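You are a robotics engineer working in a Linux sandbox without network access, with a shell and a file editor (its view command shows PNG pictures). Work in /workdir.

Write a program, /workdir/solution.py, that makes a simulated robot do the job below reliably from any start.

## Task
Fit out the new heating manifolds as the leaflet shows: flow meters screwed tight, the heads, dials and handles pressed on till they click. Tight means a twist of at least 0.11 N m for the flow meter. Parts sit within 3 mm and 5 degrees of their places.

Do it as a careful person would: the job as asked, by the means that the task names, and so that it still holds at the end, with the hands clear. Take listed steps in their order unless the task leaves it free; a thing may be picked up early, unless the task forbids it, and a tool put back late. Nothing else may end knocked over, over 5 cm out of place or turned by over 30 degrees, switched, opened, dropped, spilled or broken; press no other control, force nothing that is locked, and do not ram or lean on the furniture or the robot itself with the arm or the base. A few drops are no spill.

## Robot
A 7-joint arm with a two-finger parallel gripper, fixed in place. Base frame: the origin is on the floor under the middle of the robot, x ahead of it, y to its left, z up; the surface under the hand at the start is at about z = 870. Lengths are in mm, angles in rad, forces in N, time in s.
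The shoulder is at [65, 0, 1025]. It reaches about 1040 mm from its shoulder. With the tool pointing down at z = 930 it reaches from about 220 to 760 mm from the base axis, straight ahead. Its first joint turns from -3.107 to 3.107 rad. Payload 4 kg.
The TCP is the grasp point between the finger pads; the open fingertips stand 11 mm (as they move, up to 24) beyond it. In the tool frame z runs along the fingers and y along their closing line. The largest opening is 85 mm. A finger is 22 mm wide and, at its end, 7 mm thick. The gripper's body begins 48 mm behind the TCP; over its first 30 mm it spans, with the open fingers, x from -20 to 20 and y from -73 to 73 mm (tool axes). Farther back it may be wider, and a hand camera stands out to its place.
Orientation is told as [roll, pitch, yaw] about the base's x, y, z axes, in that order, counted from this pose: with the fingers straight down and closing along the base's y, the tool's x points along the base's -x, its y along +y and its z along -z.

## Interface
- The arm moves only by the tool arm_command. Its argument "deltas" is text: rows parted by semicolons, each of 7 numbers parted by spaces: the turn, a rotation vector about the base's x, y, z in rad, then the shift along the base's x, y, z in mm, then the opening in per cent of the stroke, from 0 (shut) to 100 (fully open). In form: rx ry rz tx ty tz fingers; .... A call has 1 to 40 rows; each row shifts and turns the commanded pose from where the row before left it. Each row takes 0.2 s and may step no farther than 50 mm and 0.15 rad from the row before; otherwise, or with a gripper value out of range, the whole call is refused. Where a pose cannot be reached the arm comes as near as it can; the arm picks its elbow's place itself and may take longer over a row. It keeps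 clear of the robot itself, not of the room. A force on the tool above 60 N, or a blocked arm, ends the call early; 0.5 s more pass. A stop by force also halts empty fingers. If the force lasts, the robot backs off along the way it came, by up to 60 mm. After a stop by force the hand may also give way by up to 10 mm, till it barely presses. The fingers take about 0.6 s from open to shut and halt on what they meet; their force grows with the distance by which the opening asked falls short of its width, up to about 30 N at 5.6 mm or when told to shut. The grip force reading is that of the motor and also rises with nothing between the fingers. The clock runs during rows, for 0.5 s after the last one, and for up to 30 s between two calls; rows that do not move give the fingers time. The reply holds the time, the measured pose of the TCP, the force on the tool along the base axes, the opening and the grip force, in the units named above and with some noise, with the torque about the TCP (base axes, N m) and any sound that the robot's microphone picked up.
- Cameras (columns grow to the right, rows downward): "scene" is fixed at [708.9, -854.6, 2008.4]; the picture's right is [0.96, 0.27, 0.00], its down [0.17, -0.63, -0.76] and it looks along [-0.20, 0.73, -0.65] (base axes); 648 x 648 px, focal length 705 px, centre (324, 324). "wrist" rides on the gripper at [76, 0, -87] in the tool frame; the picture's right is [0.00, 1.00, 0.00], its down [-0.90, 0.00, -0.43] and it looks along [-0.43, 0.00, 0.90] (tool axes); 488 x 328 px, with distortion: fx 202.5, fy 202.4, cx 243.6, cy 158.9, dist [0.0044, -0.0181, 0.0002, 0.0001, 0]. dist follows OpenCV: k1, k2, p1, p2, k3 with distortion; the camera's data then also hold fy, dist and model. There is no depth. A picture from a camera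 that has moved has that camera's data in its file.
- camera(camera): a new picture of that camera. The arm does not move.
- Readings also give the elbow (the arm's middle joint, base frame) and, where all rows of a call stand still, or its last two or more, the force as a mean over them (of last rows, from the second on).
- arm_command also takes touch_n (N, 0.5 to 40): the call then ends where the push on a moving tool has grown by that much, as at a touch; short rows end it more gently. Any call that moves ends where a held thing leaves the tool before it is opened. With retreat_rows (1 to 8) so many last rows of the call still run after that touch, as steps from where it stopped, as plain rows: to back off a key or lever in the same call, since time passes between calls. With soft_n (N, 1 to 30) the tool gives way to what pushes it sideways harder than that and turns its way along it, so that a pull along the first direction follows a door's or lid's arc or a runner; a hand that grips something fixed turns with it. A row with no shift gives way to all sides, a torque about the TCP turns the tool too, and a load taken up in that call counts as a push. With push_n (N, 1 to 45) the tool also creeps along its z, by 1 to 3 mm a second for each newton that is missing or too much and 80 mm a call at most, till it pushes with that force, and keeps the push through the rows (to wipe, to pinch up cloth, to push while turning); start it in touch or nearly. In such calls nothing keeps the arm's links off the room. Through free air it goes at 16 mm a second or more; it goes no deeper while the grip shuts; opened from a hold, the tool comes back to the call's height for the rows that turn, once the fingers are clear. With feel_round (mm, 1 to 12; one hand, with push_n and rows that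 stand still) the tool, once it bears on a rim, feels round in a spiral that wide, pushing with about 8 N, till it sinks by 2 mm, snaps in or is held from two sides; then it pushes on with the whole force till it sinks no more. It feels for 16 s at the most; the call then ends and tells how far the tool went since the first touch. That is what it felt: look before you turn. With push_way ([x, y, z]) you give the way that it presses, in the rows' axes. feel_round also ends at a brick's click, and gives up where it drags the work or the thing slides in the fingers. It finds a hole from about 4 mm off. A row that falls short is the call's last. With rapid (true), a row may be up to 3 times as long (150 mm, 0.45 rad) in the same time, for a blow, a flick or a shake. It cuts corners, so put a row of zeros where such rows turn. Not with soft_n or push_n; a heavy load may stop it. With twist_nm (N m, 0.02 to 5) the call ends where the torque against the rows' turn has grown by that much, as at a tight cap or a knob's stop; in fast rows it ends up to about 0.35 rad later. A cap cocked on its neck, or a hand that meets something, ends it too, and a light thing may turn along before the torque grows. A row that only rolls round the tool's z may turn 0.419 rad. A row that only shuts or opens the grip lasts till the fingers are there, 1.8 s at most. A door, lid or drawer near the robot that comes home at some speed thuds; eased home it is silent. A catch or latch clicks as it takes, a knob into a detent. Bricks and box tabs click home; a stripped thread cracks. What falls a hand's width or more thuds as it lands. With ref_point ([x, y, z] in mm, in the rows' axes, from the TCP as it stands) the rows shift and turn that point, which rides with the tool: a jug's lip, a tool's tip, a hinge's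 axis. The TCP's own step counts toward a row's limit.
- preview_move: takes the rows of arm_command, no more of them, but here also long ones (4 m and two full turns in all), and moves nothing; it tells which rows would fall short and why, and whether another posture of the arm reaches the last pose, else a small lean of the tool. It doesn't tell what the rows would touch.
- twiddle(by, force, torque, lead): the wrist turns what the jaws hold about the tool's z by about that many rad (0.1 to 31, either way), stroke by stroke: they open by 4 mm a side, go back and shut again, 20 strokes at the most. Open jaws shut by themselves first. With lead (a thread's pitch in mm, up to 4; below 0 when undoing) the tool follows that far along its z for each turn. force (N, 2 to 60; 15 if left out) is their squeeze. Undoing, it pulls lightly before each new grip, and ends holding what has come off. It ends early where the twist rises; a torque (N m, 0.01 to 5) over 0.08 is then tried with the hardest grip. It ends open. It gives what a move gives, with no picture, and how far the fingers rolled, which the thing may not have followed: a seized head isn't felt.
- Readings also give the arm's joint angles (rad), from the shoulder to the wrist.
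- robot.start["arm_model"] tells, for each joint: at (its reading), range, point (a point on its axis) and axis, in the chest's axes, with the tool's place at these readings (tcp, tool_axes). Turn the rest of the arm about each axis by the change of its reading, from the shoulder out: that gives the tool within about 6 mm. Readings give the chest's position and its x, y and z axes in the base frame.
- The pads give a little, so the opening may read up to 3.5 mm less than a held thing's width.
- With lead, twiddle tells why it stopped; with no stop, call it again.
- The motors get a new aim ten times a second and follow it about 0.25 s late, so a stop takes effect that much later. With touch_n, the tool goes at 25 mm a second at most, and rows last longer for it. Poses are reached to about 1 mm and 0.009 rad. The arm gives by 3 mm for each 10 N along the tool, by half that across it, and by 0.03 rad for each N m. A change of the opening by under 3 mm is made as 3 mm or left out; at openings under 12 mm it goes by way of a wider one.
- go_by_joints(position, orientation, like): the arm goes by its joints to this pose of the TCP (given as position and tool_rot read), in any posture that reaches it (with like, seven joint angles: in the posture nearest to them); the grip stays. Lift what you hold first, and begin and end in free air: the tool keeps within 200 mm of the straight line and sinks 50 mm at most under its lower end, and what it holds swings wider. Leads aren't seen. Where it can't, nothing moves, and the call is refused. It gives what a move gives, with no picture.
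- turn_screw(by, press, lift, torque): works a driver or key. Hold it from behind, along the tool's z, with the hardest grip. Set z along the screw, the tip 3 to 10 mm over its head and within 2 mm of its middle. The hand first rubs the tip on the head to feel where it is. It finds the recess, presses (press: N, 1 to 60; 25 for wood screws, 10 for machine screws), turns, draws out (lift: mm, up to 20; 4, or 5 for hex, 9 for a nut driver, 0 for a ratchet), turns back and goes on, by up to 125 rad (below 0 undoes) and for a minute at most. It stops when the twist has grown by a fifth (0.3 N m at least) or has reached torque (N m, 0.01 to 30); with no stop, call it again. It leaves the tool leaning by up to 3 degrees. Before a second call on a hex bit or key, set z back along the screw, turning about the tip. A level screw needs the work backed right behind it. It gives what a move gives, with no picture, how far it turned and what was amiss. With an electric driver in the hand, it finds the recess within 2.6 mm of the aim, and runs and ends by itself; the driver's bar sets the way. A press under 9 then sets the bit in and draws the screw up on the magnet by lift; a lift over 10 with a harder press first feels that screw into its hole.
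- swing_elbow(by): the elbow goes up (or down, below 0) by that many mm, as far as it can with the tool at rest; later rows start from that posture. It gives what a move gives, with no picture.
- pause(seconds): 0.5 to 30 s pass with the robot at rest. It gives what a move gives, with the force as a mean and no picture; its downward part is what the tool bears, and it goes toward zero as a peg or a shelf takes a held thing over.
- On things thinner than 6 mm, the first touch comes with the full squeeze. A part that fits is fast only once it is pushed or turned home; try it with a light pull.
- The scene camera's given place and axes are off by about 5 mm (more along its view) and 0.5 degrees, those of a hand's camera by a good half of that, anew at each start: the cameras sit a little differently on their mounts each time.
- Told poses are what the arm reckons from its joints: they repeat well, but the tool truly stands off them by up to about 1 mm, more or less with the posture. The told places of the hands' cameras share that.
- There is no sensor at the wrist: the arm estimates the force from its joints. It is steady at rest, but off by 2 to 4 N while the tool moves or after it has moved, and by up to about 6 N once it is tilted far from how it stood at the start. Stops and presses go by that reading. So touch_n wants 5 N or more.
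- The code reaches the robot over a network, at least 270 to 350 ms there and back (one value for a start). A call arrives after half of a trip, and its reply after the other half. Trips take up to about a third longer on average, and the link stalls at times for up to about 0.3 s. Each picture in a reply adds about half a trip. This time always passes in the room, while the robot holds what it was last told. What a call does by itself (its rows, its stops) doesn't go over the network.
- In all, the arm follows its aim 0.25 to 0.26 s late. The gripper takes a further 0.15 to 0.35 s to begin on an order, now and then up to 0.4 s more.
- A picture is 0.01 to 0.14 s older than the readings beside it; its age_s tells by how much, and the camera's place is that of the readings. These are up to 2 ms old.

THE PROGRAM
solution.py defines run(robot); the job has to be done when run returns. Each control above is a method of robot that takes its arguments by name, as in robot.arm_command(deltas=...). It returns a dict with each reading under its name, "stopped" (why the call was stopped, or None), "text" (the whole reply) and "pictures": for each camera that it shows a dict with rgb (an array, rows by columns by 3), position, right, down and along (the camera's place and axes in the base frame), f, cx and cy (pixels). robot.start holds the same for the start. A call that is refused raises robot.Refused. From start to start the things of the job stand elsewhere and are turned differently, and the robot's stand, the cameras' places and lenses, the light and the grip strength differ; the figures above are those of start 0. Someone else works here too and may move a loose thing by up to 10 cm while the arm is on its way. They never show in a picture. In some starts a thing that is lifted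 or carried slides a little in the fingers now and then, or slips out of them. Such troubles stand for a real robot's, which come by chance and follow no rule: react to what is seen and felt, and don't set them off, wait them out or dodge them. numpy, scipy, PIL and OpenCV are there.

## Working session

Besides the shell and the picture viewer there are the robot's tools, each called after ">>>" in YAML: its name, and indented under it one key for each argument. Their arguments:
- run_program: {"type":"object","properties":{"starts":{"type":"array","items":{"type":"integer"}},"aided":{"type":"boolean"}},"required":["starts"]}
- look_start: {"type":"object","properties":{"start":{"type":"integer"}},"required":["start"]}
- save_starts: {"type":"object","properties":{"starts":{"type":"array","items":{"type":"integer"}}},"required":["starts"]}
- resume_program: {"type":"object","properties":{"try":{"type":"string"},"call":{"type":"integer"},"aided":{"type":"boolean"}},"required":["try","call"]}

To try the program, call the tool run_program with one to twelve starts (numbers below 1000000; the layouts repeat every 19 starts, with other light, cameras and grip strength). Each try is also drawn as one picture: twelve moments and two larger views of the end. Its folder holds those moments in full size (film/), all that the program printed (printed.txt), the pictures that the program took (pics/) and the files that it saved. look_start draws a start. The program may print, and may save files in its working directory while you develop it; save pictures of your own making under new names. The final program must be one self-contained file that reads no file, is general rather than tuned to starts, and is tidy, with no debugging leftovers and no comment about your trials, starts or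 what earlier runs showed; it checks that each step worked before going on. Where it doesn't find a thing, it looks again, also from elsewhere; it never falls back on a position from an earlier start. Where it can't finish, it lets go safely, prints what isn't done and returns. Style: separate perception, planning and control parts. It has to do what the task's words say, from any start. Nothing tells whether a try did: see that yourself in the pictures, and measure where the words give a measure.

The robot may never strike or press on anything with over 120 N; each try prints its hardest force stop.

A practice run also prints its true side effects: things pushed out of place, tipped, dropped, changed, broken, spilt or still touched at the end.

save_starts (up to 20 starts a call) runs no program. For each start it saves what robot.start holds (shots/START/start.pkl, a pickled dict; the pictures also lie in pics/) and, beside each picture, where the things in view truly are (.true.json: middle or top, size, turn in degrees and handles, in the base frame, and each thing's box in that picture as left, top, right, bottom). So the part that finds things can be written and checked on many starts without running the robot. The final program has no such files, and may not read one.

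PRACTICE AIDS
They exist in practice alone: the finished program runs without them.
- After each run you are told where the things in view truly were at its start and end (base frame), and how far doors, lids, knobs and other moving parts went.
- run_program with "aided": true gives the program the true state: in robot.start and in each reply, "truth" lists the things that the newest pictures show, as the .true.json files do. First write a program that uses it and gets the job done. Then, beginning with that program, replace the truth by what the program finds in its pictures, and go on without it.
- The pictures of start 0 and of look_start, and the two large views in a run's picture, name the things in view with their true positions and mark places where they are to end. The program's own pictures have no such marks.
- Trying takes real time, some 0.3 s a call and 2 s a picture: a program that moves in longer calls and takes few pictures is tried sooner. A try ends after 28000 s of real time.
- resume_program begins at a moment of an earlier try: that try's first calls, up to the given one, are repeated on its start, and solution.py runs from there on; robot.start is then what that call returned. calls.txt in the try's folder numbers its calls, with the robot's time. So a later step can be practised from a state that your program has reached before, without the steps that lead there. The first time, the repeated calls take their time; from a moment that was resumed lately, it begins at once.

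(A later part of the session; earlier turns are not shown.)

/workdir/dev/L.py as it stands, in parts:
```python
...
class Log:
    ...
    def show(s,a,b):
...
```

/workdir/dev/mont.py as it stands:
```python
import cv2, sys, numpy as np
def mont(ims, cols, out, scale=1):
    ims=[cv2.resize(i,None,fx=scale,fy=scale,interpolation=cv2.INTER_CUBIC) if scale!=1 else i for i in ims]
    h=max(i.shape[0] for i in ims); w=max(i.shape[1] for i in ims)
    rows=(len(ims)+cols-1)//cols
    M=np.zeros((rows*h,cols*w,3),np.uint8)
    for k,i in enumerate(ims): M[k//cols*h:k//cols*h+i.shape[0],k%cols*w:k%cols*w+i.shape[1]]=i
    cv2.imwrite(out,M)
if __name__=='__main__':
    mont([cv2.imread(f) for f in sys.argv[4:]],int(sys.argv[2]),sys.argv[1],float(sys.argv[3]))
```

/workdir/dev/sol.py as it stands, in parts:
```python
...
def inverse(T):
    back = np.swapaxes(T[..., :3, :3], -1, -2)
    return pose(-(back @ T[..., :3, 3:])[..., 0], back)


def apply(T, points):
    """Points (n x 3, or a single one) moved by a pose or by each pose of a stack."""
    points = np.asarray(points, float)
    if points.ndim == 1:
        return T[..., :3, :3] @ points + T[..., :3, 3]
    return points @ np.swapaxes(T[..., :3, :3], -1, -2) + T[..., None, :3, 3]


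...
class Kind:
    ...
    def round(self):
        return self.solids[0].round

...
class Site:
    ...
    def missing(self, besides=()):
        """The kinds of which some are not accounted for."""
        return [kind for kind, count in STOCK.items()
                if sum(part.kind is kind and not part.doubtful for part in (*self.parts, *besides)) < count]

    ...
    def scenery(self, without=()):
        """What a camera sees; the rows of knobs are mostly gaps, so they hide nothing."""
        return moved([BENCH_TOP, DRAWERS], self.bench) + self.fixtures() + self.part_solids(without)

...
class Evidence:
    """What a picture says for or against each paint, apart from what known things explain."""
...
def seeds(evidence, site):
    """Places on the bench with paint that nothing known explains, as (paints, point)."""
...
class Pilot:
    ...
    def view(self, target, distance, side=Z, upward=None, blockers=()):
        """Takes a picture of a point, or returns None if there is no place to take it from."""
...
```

```bash
cd /workdir/dev; cat src/d_site.py; cat L.py
```

```text
# =============================================================================
# Perception: the manifolds, the block and the bench
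# =============================================================================

def manifold_landmarks():
    """Layers of (colour, height, spots): each spot is (x, y, weight) in the manifold frame."""
    brass = [(x, y, 1) for x, y, _ in FLOW_PORTS + RETURN_PORTS]
    brass += [(x, y - 25, -0.5) for x, y, _ in FLOW_PORTS + RETURN_PORTS]
    valves = [(x, y, 1) for x in (-BAR, BAR) for y in (35, 55, 75, 95, -278)]
    valves += [(x - 30, y, 0.7) for x, y, _ in FLOW_PORTS]
    valves += [(x, y, -0.7) for x in (-90, 0, 90) for y in (35, 65, 95)]
    valves += [(x, y, -0.7) for x in (-BAR, BAR) for y in (-30, 125, -305)]
    plate = [(x, y, 0.3) for x in (-77, 0, 68) for y in range(-290, 100, 25)]
    plate += [(x, y, -0.3) for x in (-110, 105) for y in range(-290, 100, 25)]
    plate += [(x, y, -0.3) for x in range(-75, 76, 25) for y in (-325, 125)]
    return [('brass', 70, brass), ('brass', 42, valves), ('dark', 12, plate)]


def search_layers(views, layers, middle, span, yaws, cell):
    """Slides a flat pattern over the bench. Returns (score, pose) for each yaw, best first."""
    margin = int(max(norm(np.array(spots)[:, :2]).max() for _, _, spots in layers) / cell) + 2
    half = int(span / cell)
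    offsets = np.arange(-half - margin, half + margin + 1) * cell
    grid = np.stack(np.meshgrid(offsets + middle[0], offsets + middle[1]), -1)
    maps = []
    for colour, height, _ in layers:
        points = np.dstack([grid, np.full(grid.shape[:2], BENCH_LEVEL + height)])
        maps.append(cv2.GaussianBlur(mosaic(views, colour, points)[0], (0, 0), 7 / cell))
    results = []
    for yaw in yaws:
        score, spin = 0, turn(Z, yaw)[:2, :2]
        for image, (_, _, spots) in zip(maps, layers):
            for x, y, weight in spots:
                column, row = np.round(spin @ (x, y) / cell).astype(int) + margin
                score = score + weight * image[row:row + 2 * half + 1, column:column + 2 * half + 1]
        row, column = np.unravel_index(score.argmax(), score.shape)
        place = grid[row + margin, column + margin]
        results.append((score[row, column], pose((*place, BENCH_LEVEL)) @ turn(Z, yaw)))
    return sorted(results, key=lambda result: -result[0])


def spot_manifold(views):
    """Rough poses of the manifolds anywhere within reach, the likeliest first."""
    found = search_layers(views, manifold_landmarks(), (100, 0), 900, circle(90), 6)
    kept = []
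    for score, T in found:
        if all(norm(T[:3, 3] - other[:3, 3]) > 60 or T[:3, 0] @ other[:3, 0] < 0.9
               for _, other in kept):
            kept.append((score, T))
    return kept[:4]


def block_landmarks():
    holes = [(x, y, 1) for (x, y, _), _ in HOLES]
    blanks = [(x, y, -0.3) for x in (-46, 0, 46) for y in (0, 30, 60, 95)]
    blanks += [(x, y, -0.3) for x in (-69, -23, 23, 69) for y in (30, 95)]
    face = [(x, y, 0.3) for x, y, _ in blanks]
    return [('hollow', 26, holes + blanks), ('wood', 26, face)]


# A ring is a centre, the picture layer that shows it, and bands of (from, to, weight) in radius.
PORT_BANDS = ((5.5, 8.3, -1.0), (9.3, 13.5, 1.6), (14.5, 17.0, -0.6))
POCKET_BANDS = ((1.0, 4.2, -1.0), (5.0, 8.7, 1.6), (9.5, 12.0, -0.6))
MANIFOLD_RINGS = ([(port, 'gleam', PORT_BANDS) for port in FLOW_PORTS + RETURN_PORTS]
                  + [(pocket, 'gleam', POCKET_BANDS) for pocket in POCKETS.values()])
BLOCK_RINGS = [(hole, 'light', ((bore / 2 - 2.5, bore / 2, -1.0), (bore / 2, bore / 2 + 2.5, 1.0)))
               for hole, bore in HOLES]


def find_ring(view, centre, layer, bands, reach):
    """Where a level ring shows within `reach` of a point: (point, strength), or None."""
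    cell, outer = 0.4, bands[-1][1]
    slope = angle_between(view.eye - centre, Z)
    rim = view.project(centre + heading(circle(12)) * outer)
    if slope > 0.9 or view.scale(centre) < 0.55 or view.read(view.open_sight, rim).min() < 1:
        return None
    size, margin = int(outer / cell) + 1, int(reach / cell) + 1
    steps = np.arange(-size - margin, size + margin + 1) * cell
    grid = np.dstack([*np.meshgrid(steps, steps), np.zeros((len(steps),) * 2)])
    patch = view.read(view.layer(layer), view.project(centre + grid))
    radius = norm(grid[margin:-margin, margin:-margin])
    kernel = 0
    for low, high, weight in bands:
        band = ramp(radius, low - cell, low + cell) * ramp(radius, high + cell, high - cell)
        kernel = kernel + weight * band / band.sum()
    match = cv2.matchTemplate(patch, kernel.astype(np.float32), cv2.TM_CCORR)
    row, column = np.unravel_index(match.argmax(), match.shape)
    if not (0 < row < 2 * margin and 0 < column < 2 * margin):
        return None
    offset = [column + peak(*match[row, column - 1:column + 2]) - margin,
              row + peak(*match[row - 1:row + 2, column]) - margin, 0]
    return centre + np.array(offset) * cell, match[row, column]


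def calibrate(views, places, ring_sets):
    """Fits the places of things with rings on them, and the seat of the hand's camera.

    Returns the places, the camera's correction and how many rings each thing agrees with.
    """
    def unpack(x):
        moves = [nudged(T, np.r_[step[:3], 0, 0, step[3] / 200])
                 for T, step in zip(places, x[6:].reshape(-1, 4))]
        return moves, pose(x[:3], rotation_by(x[3:6] / 200))

    def misses(x):
        moves, correction = unpack(x)
        return np.concatenate([
            (view.project(apply(moves[k], centres), view.told @ correction) - pixels) * trust
            for view, k, centres, pixels, trust in sightings])

    def residuals(x):
        return np.r_[misses(x).ravel(), x[:6] / 20, x[8::4] / 3]

    x = np.zeros(6 + 4 * len(places))
    for reach, spread in ((11, 2.0), (5, 0.7), (2.5, 0.4)):
        moves, correction = unpack(x)
        sightings = []
        for view, (k, rings) in itertools.product(views, enumerate(ring_sets)):
            view.correct(correction)
            found = [(ring[0], find_ring(view, apply(moves[k], ring[0]), *ring[1:], reach))
                     for ring in rings]
            found = [(centre, view.project(hit[0])) for centre, hit in found if hit and hit[1] > 0.3]
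            if found:
                trust = 1.0 if rings[0][1] == 'light' else 0.6
                sightings.append((view, k, *map(np.array, zip(*found)), trust))
        if not sightings:
            return places, np.eye(4), [0] * len(places)
        x = least_squares(residuals, x, loss='cauchy', f_scale=spread).x
    moves, correction = unpack(x)
    for view in views:
        view.correct(correction)
    owners = np.concatenate([[k] * len(centres) for _, k, centres, _, _ in sightings])
    return moves, correction, np.bincount(owners[norm(misses(x)) < 0.7], minlength=len(places))


def find_bench(views, manifold):
    """The bench's frame, from its front edge, which runs roughly along the manifolds."""
    edge = [(side * x, y, side) for x in (3, 8) for side in (-1, 1) for y in range(-600, 601, 20)]
    yaws = yaw_of(manifold) + np.linspace(-0.06, 0.06, 25)
    middle = apply(manifold, PLATE.pose[:3, 3])
    bench = search_layers(views, [('wood', 0, edge)], middle - 140 * manifold[:3, 0], 50, yaws, 2)[0][1]
    return bench @ pose(apply(inverse(bench), middle) * Y)


def find_knobs(views, bench):
    """Solids for the knobs, which are rosier than the bench, and for the stretches not seen."""
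    cell = 2.0
    x, y = np.meshgrid(BENCH_DEPTH + np.array([3, 6, 9]), np.arange(-800, 801, cell))
    rosy, count = mosaic(views, 'rosy', apply(bench, np.dstack([x, y, 0 * x + 29])))
    rosy = ndimage.gaussian_filter1d(rosy.mean(1), 3 / cell)
    taken = (rosy - ndimage.median_filter(rosy, int(120 / cell)) > 0.025) | (count.min(1) < 0.9)
    labels = ndimage.label(ndimage.maximum_filter1d(taken, int(10 / cell)))[0]
    return [solid for span, in ndimage.find_objects(labels) for solid in knobs(y[span, 0][[0, -1]])]


def bench_grid(bench, cell):
    """Points all over the stretch of the bench that the arm can reach."""
    x, y = np.meshgrid(np.arange(0, DRAWER_FRONTS, cell), np.arange(-740, 741, cell))
    return apply(bench, np.dstack([x, y, 0 * x]))


def find_clutter(views, site):
    """Posts that stand for foreign things. A dark patch too wide for a tool is taken for a mat."""
    cell = 4.0
    grid = bench_grid(site.bench, cell)
    dark = np.uint8(mosaic(views, 'dark', grid)[0] > 0.42)
    for operation, size in ((cv2.MORPH_CLOSE, 13), (cv2.MORPH_OPEN, 9)):
        dark = cv2.morphologyEx(dark, operation, cv2.getStructuringElement(cv2.MORPH_ELLIPSE, (size, size)))
    labels, count = ndimage.label(dark)
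    posts = []
    for patch in (grid[labels == label] for label in range(1, count + 1)):
        middle = patch.mean(0)
        if 2200 < len(patch) * cell ** 2 < 12000 and clearance(site.fixtures(), middle, 200.0) > 150:
            width = 2 * norm(patch - middle).max()
            posts.append(post(width, BENCH_LEVEL, BENCH_LEVEL + 75, 'any', middle[:2]))
    return posts


def find_bare(views, site):
    """Spots on the bench with nothing but wood, or loose parts, round them."""
    cell = 10.0
    grid = bench_grid(site.bench, cell)
    bare = (mosaic(views, 'wood', grid)[0] > 0.5) | (clearance(site.part_solids(), grid) < 30)
    bare = ndimage.uniform_filter(bare.astype(float), 11, mode='constant') > 0.85
    return grid[::2, 7::2][bare[::2, 7::2]]


class Site:
    """Where everything on the bench is, as far as it is known."""

    def __init__(self):
        self.manifold = self.bench = self.block = None
        self.knobs, self.clutter = knobs((-2000, 2000)), []
        self.parts, self.astray, self.seats = [], [], []
        self.bare = np.zeros((0, 3))

    def place(self, manifold):
        """Notes where the manifolds are; until it is measured, the bench is guessed from that."""
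        self.manifold, self.seats = manifold, seats_on(manifold)
        self.bench = manifold @ pose(PLATE.pose[:3, 3] * Y - 130 * X)

    @property
    def loose(self):
        return [part for part in self.parts if not part.fitted]

    def wanted(self):
        """The kinds of which some are still to be fitted."""
        return [kind for kind, count in STOCK.items()
                if sum(part.fitted and part.kind is kind for part in self.parts) < count]

    def missing(self, besides=()):
        """The kinds of which some are not accounted for."""
        return [kind for kind, count in STOCK.items()
                if sum(part.kind is kind and not part.doubtful for part in (*self.parts, *besides)) < count]

    def from_plate(self, part):
        """How far a part is from the manifolds' plate, seen from above."""
        return PLATE.moved(self.manifold).distance(part.middle * (1, 1, 0) + Z * BENCH_LEVEL)

    def seats_round(self, point, reach):
        """The vacant seats within reach of a point, seen from above, the nearest first."""
        distances = {seat: norm((seat.top - point)[:2]) for seat in self.seats if seat.vacant}
        return sorted((seat for seat in distances if distances[seat] < reach), key=distances.get)

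    def fill(self, seat, part):
        self.parts = [other for other in self.parts
                      if other is part or other.fitted or norm((other.pose - seat.pose)[:3, 3]) > 12]
        seat.part, part.pose, part.fitted = part, seat.pose, True

    def vacate(self, seat):
        seat.part.fitted = False
        seat.part = None

    def furniture(self):
        return moved([BENCH_TOP, DRAWERS, HIGH_KNOBS] + self.knobs, self.bench)

    def fixtures(self):
        block = [] if self.block is None else [BLOCK.moved(self.block)]
        return moved(MANIFOLD, self.manifold) + block + self.clutter

    def part_solids(self, without=()):
        return [solid for part in self.parts if part not in without for solid in part.solids]

    def obstacles(self, without=()):
        return self.furniture() + self.fixtures() + self.part_solids(without)

    def scenery(self, without=()):
        """What a camera sees; the rows of knobs are mostly gaps, so they hide nothing."""
        return moved([BENCH_TOP, DRAWERS], self.bench) + self.fixtures() + self.part_solids(without)

    def skyline(self):
        """Few and plain solids that cover everything."""
        top = max([80.0] + [apply(part.pose, part.kind.hull)[:, 2].max() - BENCH_LEVEL
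                            for part in self.parts if part.fitted])
        return (moved([BENCH_TOP, box((BENCH_DEPTH, 900), (-2000, 2000), (0, 900)),
                       box((-20, 900), (-2000, 2000), (0, 80))], self.bench)
                + [box((-66, 66), (-262, 96), (0, top)).moved(self.manifold)])

    def floor(self, points):
        """The height of the bench, or of the slab that lies on it, under each point."""
        level = np.full(points.shape[:-1], BENCH_LEVEL)
        for slab in moved([PLATE, *BRACKETS], self.manifold) + [BLOCK.moved(self.block)]:
            local = np.abs(slab.local(points))
            over = (local[..., 0] < slab.half[0]) & (local[..., 1] < slab.half[1])
            level = np.where(over, slab.pose[2, 3] + slab.half[2], level)
        return level

    def rest(self, kind, spots, yaws, tilt):
        """Poses in which a part rests at this tilt with its middle over these spots."""
        leaning = turn(X, tilt) @ pose(-kind.pivot)
        height = self.floor(spots) - apply(leaning, kind.hull)[:, 2].min()
        return pose(spots * (1, 1, 0) + Z * height[..., None]) @ turn(Z, yaws) @ leaning

    def holes(self, kind):
        """Poses in which a part stands in a hole of the block, each with the play it has there."""
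        return [(self.block @ pose(hole - Z * kind.shoulder), bore - kind.shank)
                for hole, bore in HOLES if bore > kind.shank]

    def perches(self, kind):
        """Poses in which a part may have been left loose on a seat."""
        return [seat.perch for seat in self.seats if seat.kind is kind and seat.vacant and seat.visited]

    def stands(self, kind):
        """Poses in which a part stands in a hole, or loosely on a seat."""
        return [stand for stand, _ in self.holes(kind)] + self.perches(kind)

    def standing(self, part):
        return part.tilt < 0.25 and any(norm((part.pose - T)[:3, 3]) < 7 for T in self.stands(part.kind))


class Relief:
    """A map of how high things stand on the bench, each of them widened a little."""

    CELL = 3.0
    LOWEST = 26.0       # allows for what may lie about unseen

    def __init__(self, site):
        self.frame = inverse(site.bench @ pose((-150, -900, 0)))
        tops = np.full((600, 200), self.LOWEST, np.float32)
        for solid in sorted(site.fixtures() + site.part_solids(), key=lambda solid: solid.bounds[1, 2]):
            outline = apply(self.frame, solid.outline())
            corners = cv2.convexHull(np.int32(outline[:, :2] / self.CELL + 0.5))
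            cv2.fillConvexPoly(tops, corners, max(outline[:, 2].max(), self.LOWEST))
        self.tops = cv2.dilate(tops, cv2.getStructuringElement(cv2.MORPH_ELLIPSE, (9, 9)))

    def headroom(self, tools, points):
        """How far each pose of the tool keeps these points, which ride with it, above everything."""
        x, y, z = np.moveaxis(apply(self.frame @ tools, points), -1, 0)
        rows, columns = (np.clip(np.int32(along / self.CELL + 0.5), 0, size - 1)
                         for along, size in zip((y, x), self.tops.shape))
        return (z - self.tops[rows, columns]).min(-1)
from data import *
import os,time
K={k.name:k for k in STOCK}
def run_dir(tag):
    tag=str(tag)
    if '_' in tag:
        a,b=tag.split('_'); return f'/workdir/runs/{int(a):03d}_start{b}'
    return sorted(glob.glob(f'/workdir/runs/*_start{tag}'))[-1]
def stream(tag):
    f=open(run_dir(tag)+'/log.pkl','rb'); out=[]
    while True:
        try: out.append(pickle.load(f))
        except Exception: return out
def site_of(d):
    s=Site(); s.manifold,s.bench,s.block,s.bare=d['M'],d['bench'],d['block'],d['bare']
    s.clutter=[Solid(p,h,True,'any') for p,h in d['clutter']]
    if 'knobs' in d: s.knobs=[Solid(p,h,False,'any') for p,h in d['knobs']]
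    s.parts=[Part(K[n],T,m,f) for n,T,m,f in d['parts']]; s.seats=seats_on(s.manifold)
    for seat,i in zip(s.seats,d.get('seats',[])): seat.part=None if i is None else s.parts[i]
    return s
class Log:
    def __init__(s,tag):
        s.items=stream(tag); s.start=s.items[0][2]; s.pics={}; s.calls={}; s.sites=[]; s.inhand=[]; n=0; last=s.start; s.correction=np.eye(4)
        for name,kw,r in s.items[1:]:
            if name=='site': s.sites.append((n,kw,r)); s.correction=r['correction']; continue
            if name=='inhand': s.inhand.append((n,kw,r)); continue
            n+=1; s.calls[n]=(name,kw,r)
            if isinstance(r,str): continue
            if 'grip_width' in r: last=r
            if name=='camera' and kw['camera']=='wrist': s.pics[n]=(r['pictures']['wrist'],tool_of(last),min(85,max(0,last['grip_width'])))
    def view(s,n): return View(*s.pics[n],s.correction)
    def site(s,n): return site_of([r for m,kw,r in s.sites if m<=n][-1])
    def show(s,a,b):
        M=inverse(s.sites[0][2]['M'])
        for n in range(a,b+1):
            name,kw,r=s.calls[n]
            k={x:y for x,y in kw.items() if x not in('deltas','like','position','orientation','push_way')}
            if isinstance(r,str) or name=='camera': print(n,name,r if isinstance(r,str) else ''); continue
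            T=M@tool_of(r); extra={x:y for x,y in r.items() if y and x not in ('time','position','tool_rot','ft_force','torque','grip_width','finger_force','joint angles','elbow','chest position','chest axes','text','pictures','mean force','truth')}
            print(n,name[:6],k,T[:3,3].round(1),'z',T[:3,2].round(2),'F',r['ft_force'],'w',r['grip_width'],str(extra)[:150])
```

```bash
cd /workdir/dev; cat src/h_grasp.py
```

```text
# =============================================================================
# Planning: grips, and where to take a part with each
# =============================================================================

@dataclass(frozen=True, eq=False)
class Grip:
    """The tool's pose in a part's frame. A rough grip will only do to move the part elsewhere."""
    tool: np.ndarray
    width: float
    cost: float = 0.0
    fitting: bool = False
    rough: bool = False

    @property
    def slant(self):
        """The angle between the fingers and the way in which the part goes on."""
        return angle_between(self.tool[:3, 2], -Z)

    def cargo(self, kind):
        """Points on the hand and on what it holds, in the tool frame."""
        return np.vstack([hand_points(self.width, True)[0], apply(inverse(self.tool), kind.hull)])


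def pads_at(spot, approach, across, width, depth, aside=0.0):
    """The tool's pose with a spot between the pads, `depth` behind the fingertips."""
    axes = frame(approach, np.cross(across, approach))
    return pose(spot, axes) @ pose((-aside, 0, depth - fingertip(width)))


def waist_grips(kind, waist, across):
    first = waist is kind.waists[0]
    line = np.outer(np.arange(waist.low + 0.5, waist.high), Z)
    face = (line + np.outer((-0.4, 0, 0.4), np.cross(across, Z) * waist.flat)[:, None]).reshape(-1, 3)
    if first:
        yield Grip(pads_at(Z * kind.tips, -Z, across, waist.width, 0), waist.width, 0, True)
    middles = line.mean(0) + np.outer((0,) if len(line) < 25 else (-9, 0, 9), Z)
    depths = (2.5, 4, 5.5, 8) if waist.flat else (3, 6.5, 10.5, 16)
    for middle, slant, depth, aside in itertools.product(
            middles, np.radians(np.arange(0, 181, 15)), depths, (-7, -4, 0, 4, 7)):
        approach = rotation_by(np.abs(across) * slant) @ -Z
        tool = pads_at(middle, approach, across, waist.width, depth, aside)
        x, _, z = apply(inverse(tool), face).T
        z = fingertip(waist.width) - z
        inset = np.minimum.reduce([PAD_WIDTH / 2 - np.abs(x), z, PAD_LENGTH - z])
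        held = np.sum(ramp(inset, 0, 2) if waist.flat else ramp(inset, 1, 5)) / 3
        if held > 4:
            lever = norm(face[inset > 0].mean(0) - kind.pivot)
            fitting = first and slant <= kind.slant and kind is not METER
            yield Grip(tool, waist.width, waist.cost + 12 / held + lever / 40, fitting)


def end_grips(kind, across):
    swings = (0,) if kind.round else np.radians(np.arange(-60, 61, 15))
    for swing, depth, aside in itertools.product(swings, (0.5, 3, 5.5, 10), (-6, 0, 6)):
        tool = pads_at(Z * kind.length / 2, rotation_by(Z * swing) @ -Y, across, kind.length, depth, aside)
        yield Grip(tool, round(kind.length), 1.0 + 10 / (depth + 3) + abs(aside) / 8)


@lru_cache(maxsize=None)
def grips_for(kind):
    """Ways to hold a part, apart from turning it about its own axis."""
    def fits(grip):
        points, berths = hand_points(grip.width + 2)
        return np.all(clearance(kind.solids, apply(grip.tool, points), 8.0) > berths)

    grips = []
    for side in (1, -1):
        grips += end_grips(kind, side * Z)
        for waist in kind.waists:
            grips += waist_grips(kind, waist, side * np.array(waist.across, float))
    return [grip for grip in grips if fits(grip)]


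def squeeze(kind, tips):
    """How the pads would close on a part, for poses of the fingertips in the part's frame.

    Returns the tool's poses, centred on what lies between the pads, the widths, and the risks
    that the part wedges out at an edge of the pads or twists between them.
    """
    x, y, z = np.moveaxis(np.float32(apply(inverse(tips), kind.fine_skin)), -1, 0)
    inset = np.minimum(np.minimum(-z, PAD_LENGTH + z), PAD_WIDTH / 2 - np.abs(x))

    def extent(across, margin=0):
        return np.array([np.where(inset > margin, side * across, -50).max(-1) for side in (1, -1)])

    ends = extent(y)
    widths = np.clip(ends.sum(0), 4, STROKE - 6)
    wedge, shallow = (np.maximum(widths - extent(y, margin).sum(0), 0) / (2 * margin) for margin in (3, 7))
    twist = 4 * (1 - np.min([extent(y + lever / 4).sum(0) for lever in (x, -x, z, -z)], 0) / widths)
    risks = 12 * wedge ** 1.5 + 2 * np.minimum(shallow, 1) + 14 * np.maximum(twist + 0.15, 0) ** 2
    centring = np.outer((ends[0] - ends[1]) / 2, Y) - np.outer(fingertip(widths), Z)
    return tips @ pose(centring), widths, np.minimum(risks, 60)


@dataclass(eq=False)
class Landing:
    """Where a held part is to go. `manner` is 'fit', 'hole' or 'flat'."""
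    pose: np.ndarray
    manner: str
    cost: float
    path: np.ndarray = None
    posture: np.ndarray = None


@dataclass(eq=False)
class Pick:
    """How a part is taken. The path runs from free air, by way of a pose close by, to the grip."""
    grip: Grip
    opening: float
    path: np.ndarray
    way_out: np.ndarray
    posture: np.ndarray
    landing: Landing
    cost: float


@dataclass(eq=False)
class Shove:
    """How a part is pushed along with the shut fingertips. The path ends behind it."""
    path: np.ndarray
    posture: np.ndarray
    shift: np.ndarray
    cost: float


def gap_cost(gap):
    """The risk of passing this close to something."""
    return np.where(gap > 0.3, 6 * np.exp(-gap / 2.2), np.inf)


class Planner:
    """Chooses how to take a part, and where to put it so that it comes nearer to being fitted."""

    TRANSFER = 3.0      # the cost of one more pick
    LYING = 9.5         # the cost of the picks that follow once a part is left on its side
    TOPPLED = 11.5      # the same for a part that is let go anyhow
    HOPELESS = 36.0
    STANDOFF = 45.0
    LIMB = 62.0         # how near to anything the middle line of the arm may come
    RUN_UP = 4.0        # how far behind a part the fingertips come down to push it
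    RELEASE = 9         # how much wider than a part the fingers open to let it go

    def __init__(self, kinematics, site, router):
        self.kinematics, self.site, self.router = kinematics, site, router

    @staticmethod
    def gaps(solids, tools, opening, coarse=False):
        points, berths = hand_points(opening, coarse)
        return (clearance(solids, apply(tools, points), 16.0) - berths).min(-1)

    def hazards(self, part):
        """What the hand must keep clear of. Floors are left a little low: fingertips may skim them."""
        return [solid.moved(pose(-3.5 * Z)) if solid.half[0] > 60 and solid.half[2] < 40 else solid
                for solid in self.site.obstacles([part])]

    def wrist_clear(self, tools):
        wrists = apply(tools, -Z * self.kinematics.hand)
        return clearance(self.site.furniture(), wrists, 80.0) > self.LIMB

    def tip_heights(self, tools, widths):
        """How far the lowest corner of the fingertips stands over the floor under it."""
        corners = np.array([(x, y, 0) for x in (-11, 11) for y in (-1, 1)], float)
        widths = np.broadcast_to(widths, len(tools))[:, None, None]
        corners = corners * (X + Y * (widths / 2 + 5)) + Z * fingertip(widths)
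        corners = corners @ np.swapaxes(tools[:, :3, :3], 1, 2) + tools[:, None, :3, 3]
        return (corners[..., 2] - self.site.floor(corners)).min(-1)

    def exposure(self, kind, points):
        """The risk that a part rolls off the bench from here. The plate and the block would stop it."""
        edge = apply(inverse(self.site.bench), points)[..., 0]
        x, y, _ = apply(inverse(self.site.manifold), points).T
        shelter = (x > PLATE.bounds[1, 0]) * ramp(np.abs(y), 330, 200)
        return 7 * np.exp(-edge / kind.roll) * (1 - 0.8 * shelter)

    def free_spots(self, part):
        """A few bare places, far from the bench's edge and all else and easy to reach, with their costs."""
        spots = self.site.bare
        room = clearance(self.site.obstacles([part])[1:], spots + Z * 15, 110.0)
        radius = norm((spots - self.kinematics.shoulder)[:, :2])
        cost = (110 - room) / 40 + np.abs(radius - 520) / 150 + norm(spots - part.middle) / 600
        cost += self.exposure(part.kind, spots)
        chosen = []
        for i in np.argsort(cost):
            if room[i] > 48 and all(norm(spots[i] - spots[j]) > 70 for j in chosen):
                chosen.append(i)
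        return spots[chosen[:8]], cost[chosen[:8]]

    def rests(self, part, seat):
        """Where the part could be left, as (poses, manners, costs). To lie as before gains it nothing."""
        kind, spins = part.kind, turn(Z, circle(24))
        options = [] if seat is None else [((seat.pose @ spins)[::1 if kind.round else 12], 'fit', 0.0)]
        others = self.site.part_solids([part])
        for stand, play in self.site.holes(kind):
            crowding = 60 - clearance(others, apply(stand, kind.pivot))
            if crowding < 29:
                cost = crowding / 15 + 0.5 * (play < 2) + 0.4 * self.exposure(kind, stand[:3, 3])
                options.append((stand @ spins, 'hole', self.TRANSFER + cost))
        for spot, cost in zip(*self.free_spots(part)):
            shaky = 0 if not kind.shoulder else 45 / kind.shank
            options.append((self.site.rest(kind, spot, circle(24), 0), 'flat',
                            self.TRANSFER + 0.4 * cost + shaky))
            lying = self.site.rest(kind, spot, circle(12), np.radians(kind.lying))
            options.append((np.concatenate([lying, lying @ turn(Z, np.pi)]), 'flat',
                            self.LYING + 0.4 * cost))
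        poses = np.concatenate([poses for poses, _, _ in options])
        manners = np.concatenate([[manner] * len(poses) for poses, manner, _ in options])
        costs = np.concatenate([[cost] * len(poses) for poses, _, cost in options])
        onward = self.next_strain(kind, poses)
        for old in part.history + [part.pose]:
            onward += 3 * ((norm(apply(poses - old, kind.pivot)) < 40) & (poses[:, :3, 2] @ old[:3, 2] > 0.9))
        return poses, manners, costs + np.where(manners == 'fit', 0, onward)

    def dumps(self, part, grip):
        """Like `rests`, for a part held in any attitude: it is let go low over a bare spot."""
        spots, costs = self.free_spots(part)
        tools = pose(rotation=frame(-Z, heading(circle(12))))[:, None] @ turn(Y, np.linspace(-0.8, 0.8, 5))
        tools = tools.reshape(-1, 4, 4)
        tools[:, 2, 3] = 2 - apply(tools, grip.cargo(part.kind))[..., 2].min(1)
        poses = tools @ inverse(grip.tool)
        costs = self.TOPPLED + 0.4 * costs[:, None] + apply(poses, part.kind.pivot)[:, 2] / 25
        costs += 0.7 * len(part.history) + 4 * (180 in part.kind.tilts) * (poses[:, 2, 2] < -0.6)
        return shifted(poses, spots[:, None]).reshape(-1, 4, 4), np.full(costs.size, 'flat'), costs.ravel()

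    def next_strain(self, kind, poses):
        """How awkward it will be to take the part on from each of these rests."""
        slants = np.where(poses[:, 2, 2] > 0.9, 0, np.pi / 4)
        tools = [poses @ turn(Z, spin) @ turn(X, slants) @ pads_at(kind.pivot, -Z, side, 30, 8)
                 for spin in (0, np.pi) for side in (X, -X)]
        tools = np.array(tools)
        ease = self.kinematics.ease(tools)
        ease[tools[..., 2, 2] > -0.4] = np.inf
        ease += gap_cost(self.gaps(self.site.furniture()[1:], tools, 50, True))
        return np.minimum(ease.min(0), 20)

    def landing(self, part, grip, rests, limit=np.inf):
        """The best place to take a part to in this grip, or None."""
        poses, manners, costs = rests
        tools = poses @ grip.tool
        lean = angle_between(tools[:, :3, 2], -Z)
        costs = costs + 2.5 * np.maximum(lean - 0.7, 0) + 0.3 * lean + 0.4 * (tools[:, 2, 0] < -0.3)
        usable = (costs < limit) & (lean < 1.45) & (np.abs(tools[:, 2, 1]) < 0.2) & self.wrist_clear(tools)
        usable &= ((manners != 'fit') | grip.fitting) & (self.tip_heights(tools, grip.width) > 1.2)
        if not usable.any():
            return None
        poses, manners, tools, costs = poses[usable], manners[usable], tools[usable], costs[usable]
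        costs = costs + self.kinematics.ease(tools)
        solids, best = self.hazards(part), None
        order = np.argsort(costs)[:np.sum(costs < limit)]
        for batch in np.array_split(order, len(order) // 16 + 1):
            batch = batch[costs[batch] < limit]
            batch = batch[self.gaps(solids, tools[batch], grip.width + self.RELEASE, True) > 0]
            gaps = self.gaps(solids, tools[batch], grip.width + self.RELEASE)
            for cost, i in sorted(zip(costs[batch] + gap_cost(gaps), batch)):
                if cost < limit:
                    near = shifted(tools[i], Z * (self.STANDOFF - 10))
                    path = np.array([self.router.aloft(near, grip.cargo(part.kind)), near, tools[i]])
                    joints = self.run_in(path, solids, grip.width + self.RELEASE)
                    if joints is not None:
                        best, limit = Landing(poses[i], manners[i], cost, path, joints), cost
        return best

    def run_in(self, path, solids, opening):
        """The posture in which to begin a path, or None if the path can't be run."""
        steps = np.concatenate([np.linspace(path[0], path[1], 4), np.linspace(path[1], path[2], 3)[1:]])
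        joints = self.kinematics.follow(steps)
        if joints is None or self.gaps(solids, steps[:-1], opening, True).min() < 0.3:
            return None
        if clearance(solids + [MAST], self.kinematics.limbs(joints), 80.0).min() < self.LIMB:
            return None
        if clearance(self.kinematics.body, apply(steps, hand_points(85, True)[0])).min() < 15:
            return None
        return joints[0]

    def way_in(self, part, tool, opening, solids):
        """The direction from which the open hand comes best, and the gap on that way."""
        ways = np.array([-tool[:3, 2], Z])
        tools = shifted(tool, ways[:, None] * np.array([7, 15, 25, 36, self.STANDOFF])[:, None])
        gaps = self.gaps(solids, tools, opening).min(1)
        gaps[self.gaps(part.solids, tools, opening).min(1) < 1] = 0
        choice = np.argmax(np.minimum(gaps, 6) + (0.5, 0))
        return ways[choice], gaps[choice]

    def way_out(self, part, tool, width, solids):
        """The direction in which the held part comes free best, and how deep it rubs on that way."""
        if self.site.standing(part):
            return Z, 0.0
        ways = np.vstack([Z, unit(Z + heading(circle(8)) * 0.5), unit(Z + heading(circle(8)) * 1.3)])
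        moves = ways[:, None] * np.array([4, 9, 15, 23, 33, self.STANDOFF])[:, None]
        rubs = np.maximum(self.rubs(part, moves, solids).max(1),
                          1 - self.gaps(solids, shifted(tool, moves), width, True).min(1))
        choice = np.argmin(rubs + 2.5 * (1 - ways[:, 2]))
        return ways[choice], rubs[choice]

    @staticmethod
    def rubs(part, moves, solids):
        """How deep a part would rub on these solids after each of these moves."""
        skin = apply(part.pose, part.kind.skin)
        touching = np.minimum(clearance(solids, skin, 5.0), 1.5)
        return np.maximum(touching - clearance(solids, skin + moves[..., None, :], 5.0), 0).max(-1)

    @staticmethod
    def neat_grips(part):
        """Grips, poses of the tool, and for each pose the number of its grip."""
        grips = grips_for(part.kind)
        spins = part.pose @ turn(Z, circle(36 if part.kind.round else 2))
        tools = (spins[:, None] @ np.array([grip.tool for grip in grips])).reshape(-1, 4, 4)
        level = np.flatnonzero(np.abs(tools[:, 2, 1]) < 0.5)
        return grips, tools[level], level % len(grips)

    def rough_grips(self, part):
        """Like `neat_grips`, for grips of any shape that are fitted to the room round a part."""
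        solids = [solid for solid in self.hazards(part) if solid.distance(part.middle) < 250]
        above = pose(apply(part.pose, Z * part.kind.length / 2), frame(-Z, self.site.manifold[:3, 0]))
        spread = np.array([0.25, 0.25, 0.3, 6, 6])

        def grips_at(states):
            lean, spin, reach = states[:, :3] * (1, 1, 0), states[:, 2], states[:, 3:] @ np.array([X, Z])
            return squeeze(part.kind, inverse(part.pose) @ above @ pose(rotation=rotation_by(lean))
                           @ turn(Z, spin) @ pose(reach))

        def cost(states, coarse=True):
            held, widths, risks = grips_at(states)
            tools = part.pose @ held
            gaps = np.min([self.gaps(solids, tools, widths, coarse) + 0.3,
                           self.gaps(solids, tools, widths + 6, coarse),
                           self.gaps(solids, tools @ pose(-14 * Z), widths + 6, True),
                           2 * self.gaps(part.solids, tools, widths + 6, coarse) - 1], 0)
            return (risks + 6 * np.exp(-np.maximum(gaps, 0) / 2.2) + 4 * np.maximum(0.7 - gaps, 0)
                    + 5 * np.maximum(2 - self.tip_heights(tools, widths), 0)
                    + np.minimum(self.strain(part, tools), 30))

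        draws = np.random.default_rng(part.setbacks).normal(size=(10, 70, 5)) * 1.4 * spread
        draws[..., 2] = circle(700).reshape(10, 70)
        states = np.array([group[np.argmin(cost(group))] for group in draws])
        states = least(cost, least(cost, states, spread, 3)[:5], 0.5 * spread, 3)
        held, widths, risks = grips_at(least(partial(cost, coarse=False), states[:4], 0.3 * spread, 6))
        grips = [Grip(*grip, rough=True) for grip in zip(held, widths, risks)]
        return grips, part.pose @ held, np.arange(len(grips))

    def strain(self, part, tools):
        """What speaks against taking a part with the tool in each of these poses, whatever the grip."""
        lean = angle_between(tools[:, :3, 2], -Z)
        costs = self.kinematics.ease(tools) + 2.5 * np.maximum(lean - 0.7, 0) + 0.3 * lean
        costs += 2 * np.abs(tools[:, 2, 1]) + 0.4 * (tools[:, 2, 0] < -0.3)
        for tool in part.tried:
            costs += 2 * (norm(turn_between(tool, tools)) < 0.3) * (norm((tools - tool)[:, :3, 3]) < 15)
        return costs

    def pick(self, part, seat):
        """The best way to take a part on toward its seat (or, with none, out of the way), or None."""
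        rests = self.rests(part, seat)
        best = self.best_pick(part, *self.neat_grips(part), lambda grip: rests, self.HOPELESS)
        limit = best.cost if best else self.HOPELESS
        if limit > self.TOPPLED + 5:
            return self.best_pick(part, *self.rough_grips(part), partial(self.dumps, part), limit) or best
        return best

    def blind_pick(self, part):
        """A pick of whatever may lie about on the point where this part is taken to stand, or None."""
        grip = Grip(pads_at(3 * Z, -Z, X, 0, 0), 66, rough=True)
        tools = part.pose @ turn(Z, circle(12)) @ grip.tool
        return self.best_pick(part, [grip], tools, np.zeros(12, int), partial(self.dumps, part), self.HOPELESS)

    def best_pick(self, part, grips, tools, numbers, rests_for, limit):
        """The best pick among these that costs less than the limit, or None."""
        solids = self.hazards(part)
        usable = (angle_between(tools[:, :3, 2], -Z) < 1.2) & self.wrist_clear(tools)
        widths = np.array([grip.width for grip in grips])[numbers]
        usable[usable] = self.tip_heights(tools[usable], widths[usable]) > 1.2
        tools, numbers, widths = tools[usable], numbers[usable], widths[usable]
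        costs = np.array([grip.cost for grip in grips])[numbers] + self.strain(part, tools)
        bounds = costs + np.array([self.least_onward(grip) for grip in grips])[numbers]

        best, landings = None, {}
        order = np.argsort(bounds)[:np.sum(bounds < limit)]
        for batch in np.array_split(order, len(order) // 60 + 1):
            options = self.clear_grips(batch[bounds[batch] < limit], tools, widths, solids)
            for risk, i, opening in sorted(options, key=lambda option: option[0] + bounds[option[1]]):
                if bounds[i] + risk >= limit - 0.1:
                    break
                grip = grips[numbers[i]]
                if grip not in landings:
                    landings[grip] = self.landing(part, grip, rests_for(grip), limit - grip.cost)
                if landings[grip] is None or costs[i] + risk + landings[grip].cost >= limit - 0.1:
                    continue
                way_in, gap = self.way_in(part, tools[i], opening, solids)
                way_out, rub = self.way_out(part, tools[i], grip.width, solids)
                cost = costs[i] + risk + landings[grip].cost + 0.5 * gap_cost(gap) + 0.4 * rub + 0.15 * rub ** 2
                if cost < limit:
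                    near = shifted(tools[i], way_in * self.STANDOFF)
                    path = np.array([self.router.aloft(near, hand_points(opening, True)[0]), near, tools[i]])
                    joints = self.run_in(path, solids, opening)
                    if joints is not None:
                        best = Pick(grip, opening, path, way_out, joints, landings[grip], cost)
                        limit = cost
        return best

    def least_onward(self, grip):
        """A lower bound on the cost of what follows a pick in this grip."""
        if grip.fitting:
            return 0.3 * grip.slant
        standing = self.TRANSFER + 2.5 * max(grip.slant - 0.7, 0) + 0.3 * grip.slant
        return standing if grip.slant < 1.45 else self.LYING

    def clear_grips(self, batch, tools, widths, solids):
        """Those of a batch of tool poses that touch nothing, as (risk, index, opening)."""
        options = []
        batch = batch[self.gaps(solids, tools[batch], widths[batch], True) > 0]
        shut = self.gaps(solids, tools[batch], widths[batch])
        batch, shut = batch[shut > 0.3], shut[shut > 0.3]
        for play, risk in ((16, 0.0), (9, 0.5), (5, 1.8)):
            openings = np.minimum(np.ceil(widths[batch]) + play, STROKE)
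            risks = risk + gap_cost(np.minimum(shut, self.gaps(solids, tools[batch], openings)))
            options += [option for option in zip(risks, batch, openings) if np.isfinite(option[0])]
            batch, shut = batch[risks > risk + 0.6], shut[risks > risk + 0.6]
        return options

    def shove(self, part, limit):
        """The best way to push a part to where a pick costs less than the limit, or None."""
        site, solids, start = self.site, self.hazards(part), part.pose
        moves = heading(yaw_of(site.manifold) + circle(24))[:, None] * np.arange(20, 81, 10)[:, None]
        ends = part.middle + moves
        rubs = np.maximum.accumulate(self.rubs(part, moves, solids), 1)
        now, then = (apply(inverse(site.bench), points)[..., 0] for points in (part.middle, ends))
        safe = (then > min(now - 3, 100)) & (site.floor(ends) == site.floor(part.middle))
        safe &= rubs < (5 if np.isinf(limit) else 1.5)
        costs = rubs + norm(moves) / 25 - clearance(solids[1:], ends + Z * 15, 70.0) / 8
        shoves, tried = [], []
        for shift in moves[safe][np.argsort(costs[safe])]:
            if len(shoves) < 5 and len(tried) < 20 and all(norm(shift - other) > 19 for other in tried):
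                tried.append(shift)
                shoves += filter(None, [self.fingertips_behind(part, shift, solids)])
        best = None
        for shove in shoves:
            part.pose = shifted(start, shove.shift)
            pick = self.pick(part, None)
            part.pose = start
            cost = (pick.cost if pick else 40) + norm(shove.shift) / 25 + shove.cost / 3
            if cost < limit:
                best, limit = shove, cost
        return best

    def fingertips_behind(self, part, shift, solids):
        """How the shut fingertips can be set behind a part and moved by this shift, or None."""
        way, floor = unit(shift), self.site.floor(part.middle)
        leans = np.vstack([-Z] + [unit(heading(yaw_of(self.site.bench) + circle(8)) * slope - Z)
                                  for slope in (0.3, 0.7)])
        tools = (pose(part.middle, frame(leans, way))[:, None] @ turn(Z, circle(4))).reshape(-1, 4, 4)
        tools = tools @ pose(-Z * fingertip(0))
        points, berths = hand_points(0)
        tips = points[(berths == 0) & (points[:, 2] > 0)][::3]
        tools = shifted(tools, Z * (floor - apply(tools, tips)[..., 2].min(1))[:, None])
        heights = np.arange(2.5, apply(part.pose, part.kind.hull)[:, 2].max() - floor - 4, 4)
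        tools = shifted(tools[np.isfinite(self.kinematics.ease(tools)), None], np.outer(heights, Z))
        tools = shifted(tools.reshape(-1, 1, 4, 4), np.outer(np.arange(0, -66, -3), way))
        gaps = clearance(part.solids, apply(tools, tips), 5.0).min(-1)
        first = np.argmax(gaps > self.RUN_UP - 1, 1)
        tools, bites = tools[np.arange(len(first)), first], -gaps.min(1)
        tools, bites = tools[bites > 2], bites[bites > 2]
        sweeps = shifted(tools[:, None], np.linspace(0 * way, shift + self.RUN_UP * way, 5))
        costs = self.kinematics.ease(tools) + 3 * angle_between(tools[:, :3, 2], -Z) + 8 / bites
        costs += (apply(tools, tips)[..., 2].min(1) - floor) / 8
        costs += gap_cost(self.gaps(solids, sweeps, 0, True).min(1))
        for i in np.argsort(costs)[:min(np.isfinite(costs).sum(), 8)]:
            near = shifted(tools[i], -tools[i, :3, 2] * self.STANDOFF)
            path = np.array([self.router.aloft(near, hand_points(0, True)[0]), near, tools[i]])
            if self.gaps(solids, sweeps[i], 0).min() > 1.5:
                joints = self.run_in(path, solids + part.solids, 0)
                if joints is not None:
                    return Shove(path, joints, shift, costs[i])
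        return None

    def adjusted(self, part, pick, change):
        """A pick moved along with a change in the part's pose, or None if there is no room for that."""
        tool = change @ pick.path[2]
        lift = Z * max(1.2 - self.tip_heights(tool[None], pick.grip.width)[0], 0)
        if self.gaps(self.hazards(part), shifted(tool, lift), pick.opening) < -0.7:
            return None
        path = shifted(tool, (pick.path - pick.path[2])[:, :3, 3] + lift)
        return replace(pick, path=path)

    def has_caught(self, part, grip, tool, opening):
        """Whether fingers that have halted at this opening hold the part, and nothing else."""
        if abs(opening - grip.width) < 4:
            return True
        return (grip.rough and 3.5 < opening < grip.width
                and self.gaps(self.hazards(part), tool, max(opening - 4, 0)) > -0.5)

    def still_lands(self, part, grip, before, landing):
        """Whether a landing planned for one grip will do for another."""
        tool = landing.pose @ grip.tool
        return grip is before or (
            norm(turn_between(before.tool, grip.tool)) < 0.2
            and self.gaps(self.hazards(part), tool, grip.width + self.RELEASE) > 0
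            and self.tip_heights(tool[None], grip.width)[0] > 0.5
            and np.isfinite(self.kinematics.ease(tool)))

    def way_off(self, part, tool, opening):
        """The shift that draws the open fingers clear of a part."""
        way = self.way_in(part, tool, opening, self.hazards(part))[0]
        return way * self.STANDOFF
```

```bash
cd /workdir/dev; export OMP_NUM_THREADS=1; cat tr1.py; cat pk1.py; python tr1.py 32_11 "1142,1146" "red" | head; python - <<'E'
from L import *
L=Log('32_11')
print([n for n in L.pics if 1120<n<1215])
L.show(1125,1150)
E
```

```text
from L import *
L=Log(sys.argv[1]); Mi=inverse(L.sites[0][2]['M']); a,b=eval(sys.argv[2]); w=sys.argv[3]; seen={}
for n in L.pics:
    if a<=n<=b:
        for t in L.calls[n][2].get('truth') or []:
            if w in t['name'] and 'centre' in t:
                k=(tuple(apply(Mi,t['centre']).round().astype(int).tolist()),t.get('tilt'),round((t['yaw']+np.degrees(yaw_of(Mi)))%180)); seen.setdefault(k,[]).append(n)
for k,v in seen.items(): print(k,v[:8],len(v))
from L import *
L=Log(sys.argv[1]); kin=Kinematics(L.start)
for n,kw,r in L.sites:
    if kw['tag']!='pick' or n not in eval(sys.argv[2]): continue
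    site=site_of(r); part=site.parts[kw['part']]; seat=None if kw['seat'] is None else site.seats[kw['seat']]
    pl=Planner(kin,site,Router(kin,site)); t=time.time(); k=pl.pick(part,seat); Mi=inverse(site.manifold)
    print(n,part.kind.name,apply(Mi,part.middle).round(),(Mi@part.pose)[:3,2].round(2),k and 'c%.1f w%.0f/%d sl%.0f z%s out%s -> %s'%(k.cost,k.grip.width,k.opening,np.degrees(k.grip.slant),(Mi@k.path[2])[:3,2].round(2),(Mi[:3,:3]@k.way_out).round(2),k.landing.manner),'%.1fs'%(time.time()-t))
[1125, 1142, 1145, 1148, 1150, 1153, 1155, 1157, 1159, 1163, 1165, 1168, 1170, 1172, 1178, 1180, 1182, 1184, 1187, 1190, 1193, 1197, 1199, 1202, 1204, 1206, 1208, 1210]
1125 camera 
1126 arm_co {} [ 63.6 168.   95.9] z [ 0. -0. -1.] F [0.6, 1.0, 0.1] w 56.3 {"joints allow a turn about the tool's z of": [1.571, -5.76]}
1127 arm_co {'touch_n': 8.0} [ 63.6 167.8  50.4] z [-0. -0. -1.] F [-0.2, 1.6, 0.3] w 56.3 {"joints allow a turn about the tool's z of": [1.571, -5.76]}
1128 arm_co {} [ 63.6 167.8  50.6] z [-0.01  0.   -1.  ] F [0.6, 1.7, 0.5] w 40.0 {"joints allow a turn about the tool's z of": [1.571, -5.76]}
1129 arm_co {'touch_n': 18} [ 63.4 168.1  95.9] z [-0.  0. -1.] F [0.2, 2.2, -0.8] w 40.0 {"joints allow a turn about the tool's z of": [1.571, -5.76]}
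1130 arm_co {} [ 63.1 167.8 145.9] z [-0.01  0.   -1.  ] F [-0.1, 1.3, -0.8] w 40.0 {"joints allow a turn about the tool's z of": [1.222, -5.585]}
1131 go_by_ {} [ 85.8 137.8 172.9] z [ 0.17 -0.06 -0.98] F [-1.2, 1.1, -0.3] w 40.0 {}
1132 go_by_ {} [206.1  62.3 136.8] z [ 0.68 -0.21 -0.7 ] F [0.0, -0.2, -1.1] w 40.0 {}
1133 arm_co {} [210.1  61.2  66.3] z [ 0.68 -0.22 -0.7 ] F [-0.2, -0.6, -0.2] w 40.0 {"joints allow a turn about the tool's z of": [2.967, -4.887]}
1134 arm_co {} [241.9  52.   34.9] z [ 0.69 -0.21 -0.7 ] F [0.1, 0.9, 0.3] w 40.0 {"joints allow a turn about the tool's z of": [3.142, -5.061]}
1135 arm_co {} [242.1  51.9  34.7] z [ 0.69 -0.21 -0.7 ] F [-0.2, 1.1, 0.8] w 50.5 {"joints allow a turn about the tool's z of": [3.142, -5.061]}
1136 arm_co {} [210.4  61.8  66.3] z [ 0.68 -0.21 -0.7 ] F [0.5, -0.2, -1.1] w 50.5 {"joints allow a turn about the tool's z of": [2.967, -4.887]}
1137 arm_co {} [205.8  60.7 126.1] z [ 0.68 -0.21 -0.7 ] F [-0.3, 1.2, 0.0] w 50.5 {"joints allow a turn about the tool's z of": [2.967, -4.887]}
1138 arm_co {} [206.   61.  126.4] z [ 0.68 -0.21 -0.7 ] F [-0.3, 1.4, -0.1] w 85.3 {"joints allow a turn about the tool's z of": [2.967, -4.887]}
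1139 pause {'seconds': 2} [206.   61.  126.4] z [ 0.68 -0.21 -0.7 ] F [-0.1, 1.3, 0.0] w 85.3 {}
1140 go_by_ {} [173.8  92.  163.4] z [ 0.6  -0.16 -0.79] F [0.0, 0.2, -0.3] w 85.3 {}
1141 go_by_ {} [179.3  61.1 127.8] z [ 0.43  0.   -0.9 ] F [0.3, 0.8, -0.4] w 85.3 {}
1142 camera 
1143 go_by_ {} [147.1  80.2 175.5] z [ 0.33 -0.33 -0.88] F [-0.1, 0.3, 0.4] w 85.3 {}
1144 go_by_ {} [179.3 126.1 153.1] z [ 0.42 -0.39 -0.82] F [-0.4, -0.7, 1.3] w 85.3 {}
1145 camera 
1146 go_by_ {} [128.9 123.5 149.6] z [ 0.32 -0.2  -0.93] F [0.7, -0.2, 0.2] w 85.3 {}
1147 go_by_ {} [178.9  -3.1 152.5] z [ 0.43  0.4  -0.81] F [0.7, 0.7, 0.2] w 85.3 {}
1148 camera 
1149 go_by_ {} [126.7  20.5 205.9] z [ 0.34  0.14 -0.93] F [0.7, 0.7, -0.6] w 85.3 {}
1150 camera 
```

```bash
cd /workdir/dev; export OMP_NUM_THREADS=1; head -30 data.py; python - <<'E'
from L import *
import sol
L=Log('32_11')
site=L.site(1142); Mi=inverse(site.manifold)
print([(p.kind.name,apply(Mi,p.middle).round().tolist(),p.fitted) for p in site.parts if not p.fitted])
print('bench in M', (Mi@site.bench)[:3,3].round(1), [k.name for k in site.missing()])
for n in (1142,1145,1148,1150,1210):
    print(n,[(t['name'],apply(Mi,t['centre']).round(1).tolist(),t.get('tilt')) for t in (L.calls[n][2].get('truth') or []) if 'centre' in t and 'dial' in t['name']])
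views=[L.view(n) for n in (1142,1145,1148,1150)]
ev=[Evidence(v,site.scenery()) for v in views]
print([(p,apply(Mi,s).round().tolist()) for p,s in seeds(ev,site)])
E
```

```text
import pickle,glob,json,sys,numpy as np
sys.path.insert(0,'/workdir/dev')
from sol import *
from mont import mont
def log(s):
    d={0:'009'}.get(s,'010' if s<10 else '011')
    return pickle.load(open(f'/workdir/runs/{d}_start{s}/log.pkl','rb'))
def tool_of(r): return pose(r['position'],Rotation.from_euler('xyz',r['tool_rot']).as_matrix()@FINGERS_DOWN)
def views_of(L):
    out=[];op=85
    for name,kw,r in L:
        if isinstance(r,str): continue
        if 'grip_width' in r: op=min(85,max(0,r['grip_width'])); tool=tool_of(r)
        if name=='camera' and kw['camera']=='wrist': out.append(View(r['pictures']['wrist'],tool,op))
    return out
def survey(s):
    L=log(s); return View(L[0][2]['pictures']['scene']),views_of(L),L[0][2]
def truth(s):
    out={}
    for f in glob.glob(f'/workdir/shots/{s}/pics/*.true.json'):
        j=json.load(open(f))
        for t in (j if isinstance(j,list) else j['things']): out[str(t.get('name'))+str(t.get('centre'))]=t
    return list(out.values())
def overlay(v,solids,at,h=40,s=5,extra=()):
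    c=v.project(at); A=np.array([[s,0,s*(h-c[0])],[0,s,s*(h-c[1])]])
    im=cv2.warpAffine(np.ascontiguousarray(v.rgb[...,::-1]),A,(2*h*s,2*h*s),flags=cv2.INTER_CUBIC)
    im=np.uint8(np.clip(im*(150/max(np.percentile(im,90),60))*1.2,0,255))
    for ss,col in ((solids,(0,255,0)),(extra,(255,0,255))):
        if not ss: continue
        P,_,I=map(np.vstack,zip(*[x.edges(v.eye,1.5) for x in ss])); P=(P+I)[cast(ss,v.eye,unit(P-v.eye))[0]>norm(P-v.eye)-.3]
[('blue handle', [-5.0, -629.0, 7.0], False), ('red handle', [-35.0, -508.0, 7.0], False)]
bench in M [-132.6 -100.    -1. ] ['red dial']
1142 [('dial thermometer', [271.0, 54.7, 12.0], 46), ('dial thermometer', [42.0, -0.0, 75.0], 0)]
1145 [('dial thermometer', [271.0, 54.7, 12.0], 46), ('dial thermometer', [42.0, -0.0, 75.0], 0)]
1148 [('dial thermometer', [271.0, 54.7, 12.0], 46), ('dial thermometer', [42.0, -0.0, 75.0], 0)]
1150 [('dial thermometer', [271.0, 54.7, 12.0], 46), ('dial thermometer', [42.0, -0.0, 75.0], 0)]
1210 [('dial thermometer', [271.0, 54.7, 12.0], 46), ('dial thermometer', [42.0, -0.0, 75.0], 0)]
[({'white', 'red'}, [259.0, 64.0, 19.0]), ({'brass'}, [223.0, 192.0, 19.0]), ({'white', 'brass'}, [-113.0, 164.0, 19.0]), ({'white'}, [155.0, 396.0, 19.0]), ({'white'}, [127.0, 392.0, 19.0]), ({'white'}, [103.0, 388.0, 19.0]), ({'white', 'brass'}, [-101.0, 152.0, 19.0]), ({'white', 'brass'}, [-113.0, 188.0, 19.0]), ({'white', 'brass'}, [-81.0, 156.0, 45.0]), ({'white'}, [71.0, 92.0, 32.0]), ({'blue'}, [7.0, -44.0, 32.0])]
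```

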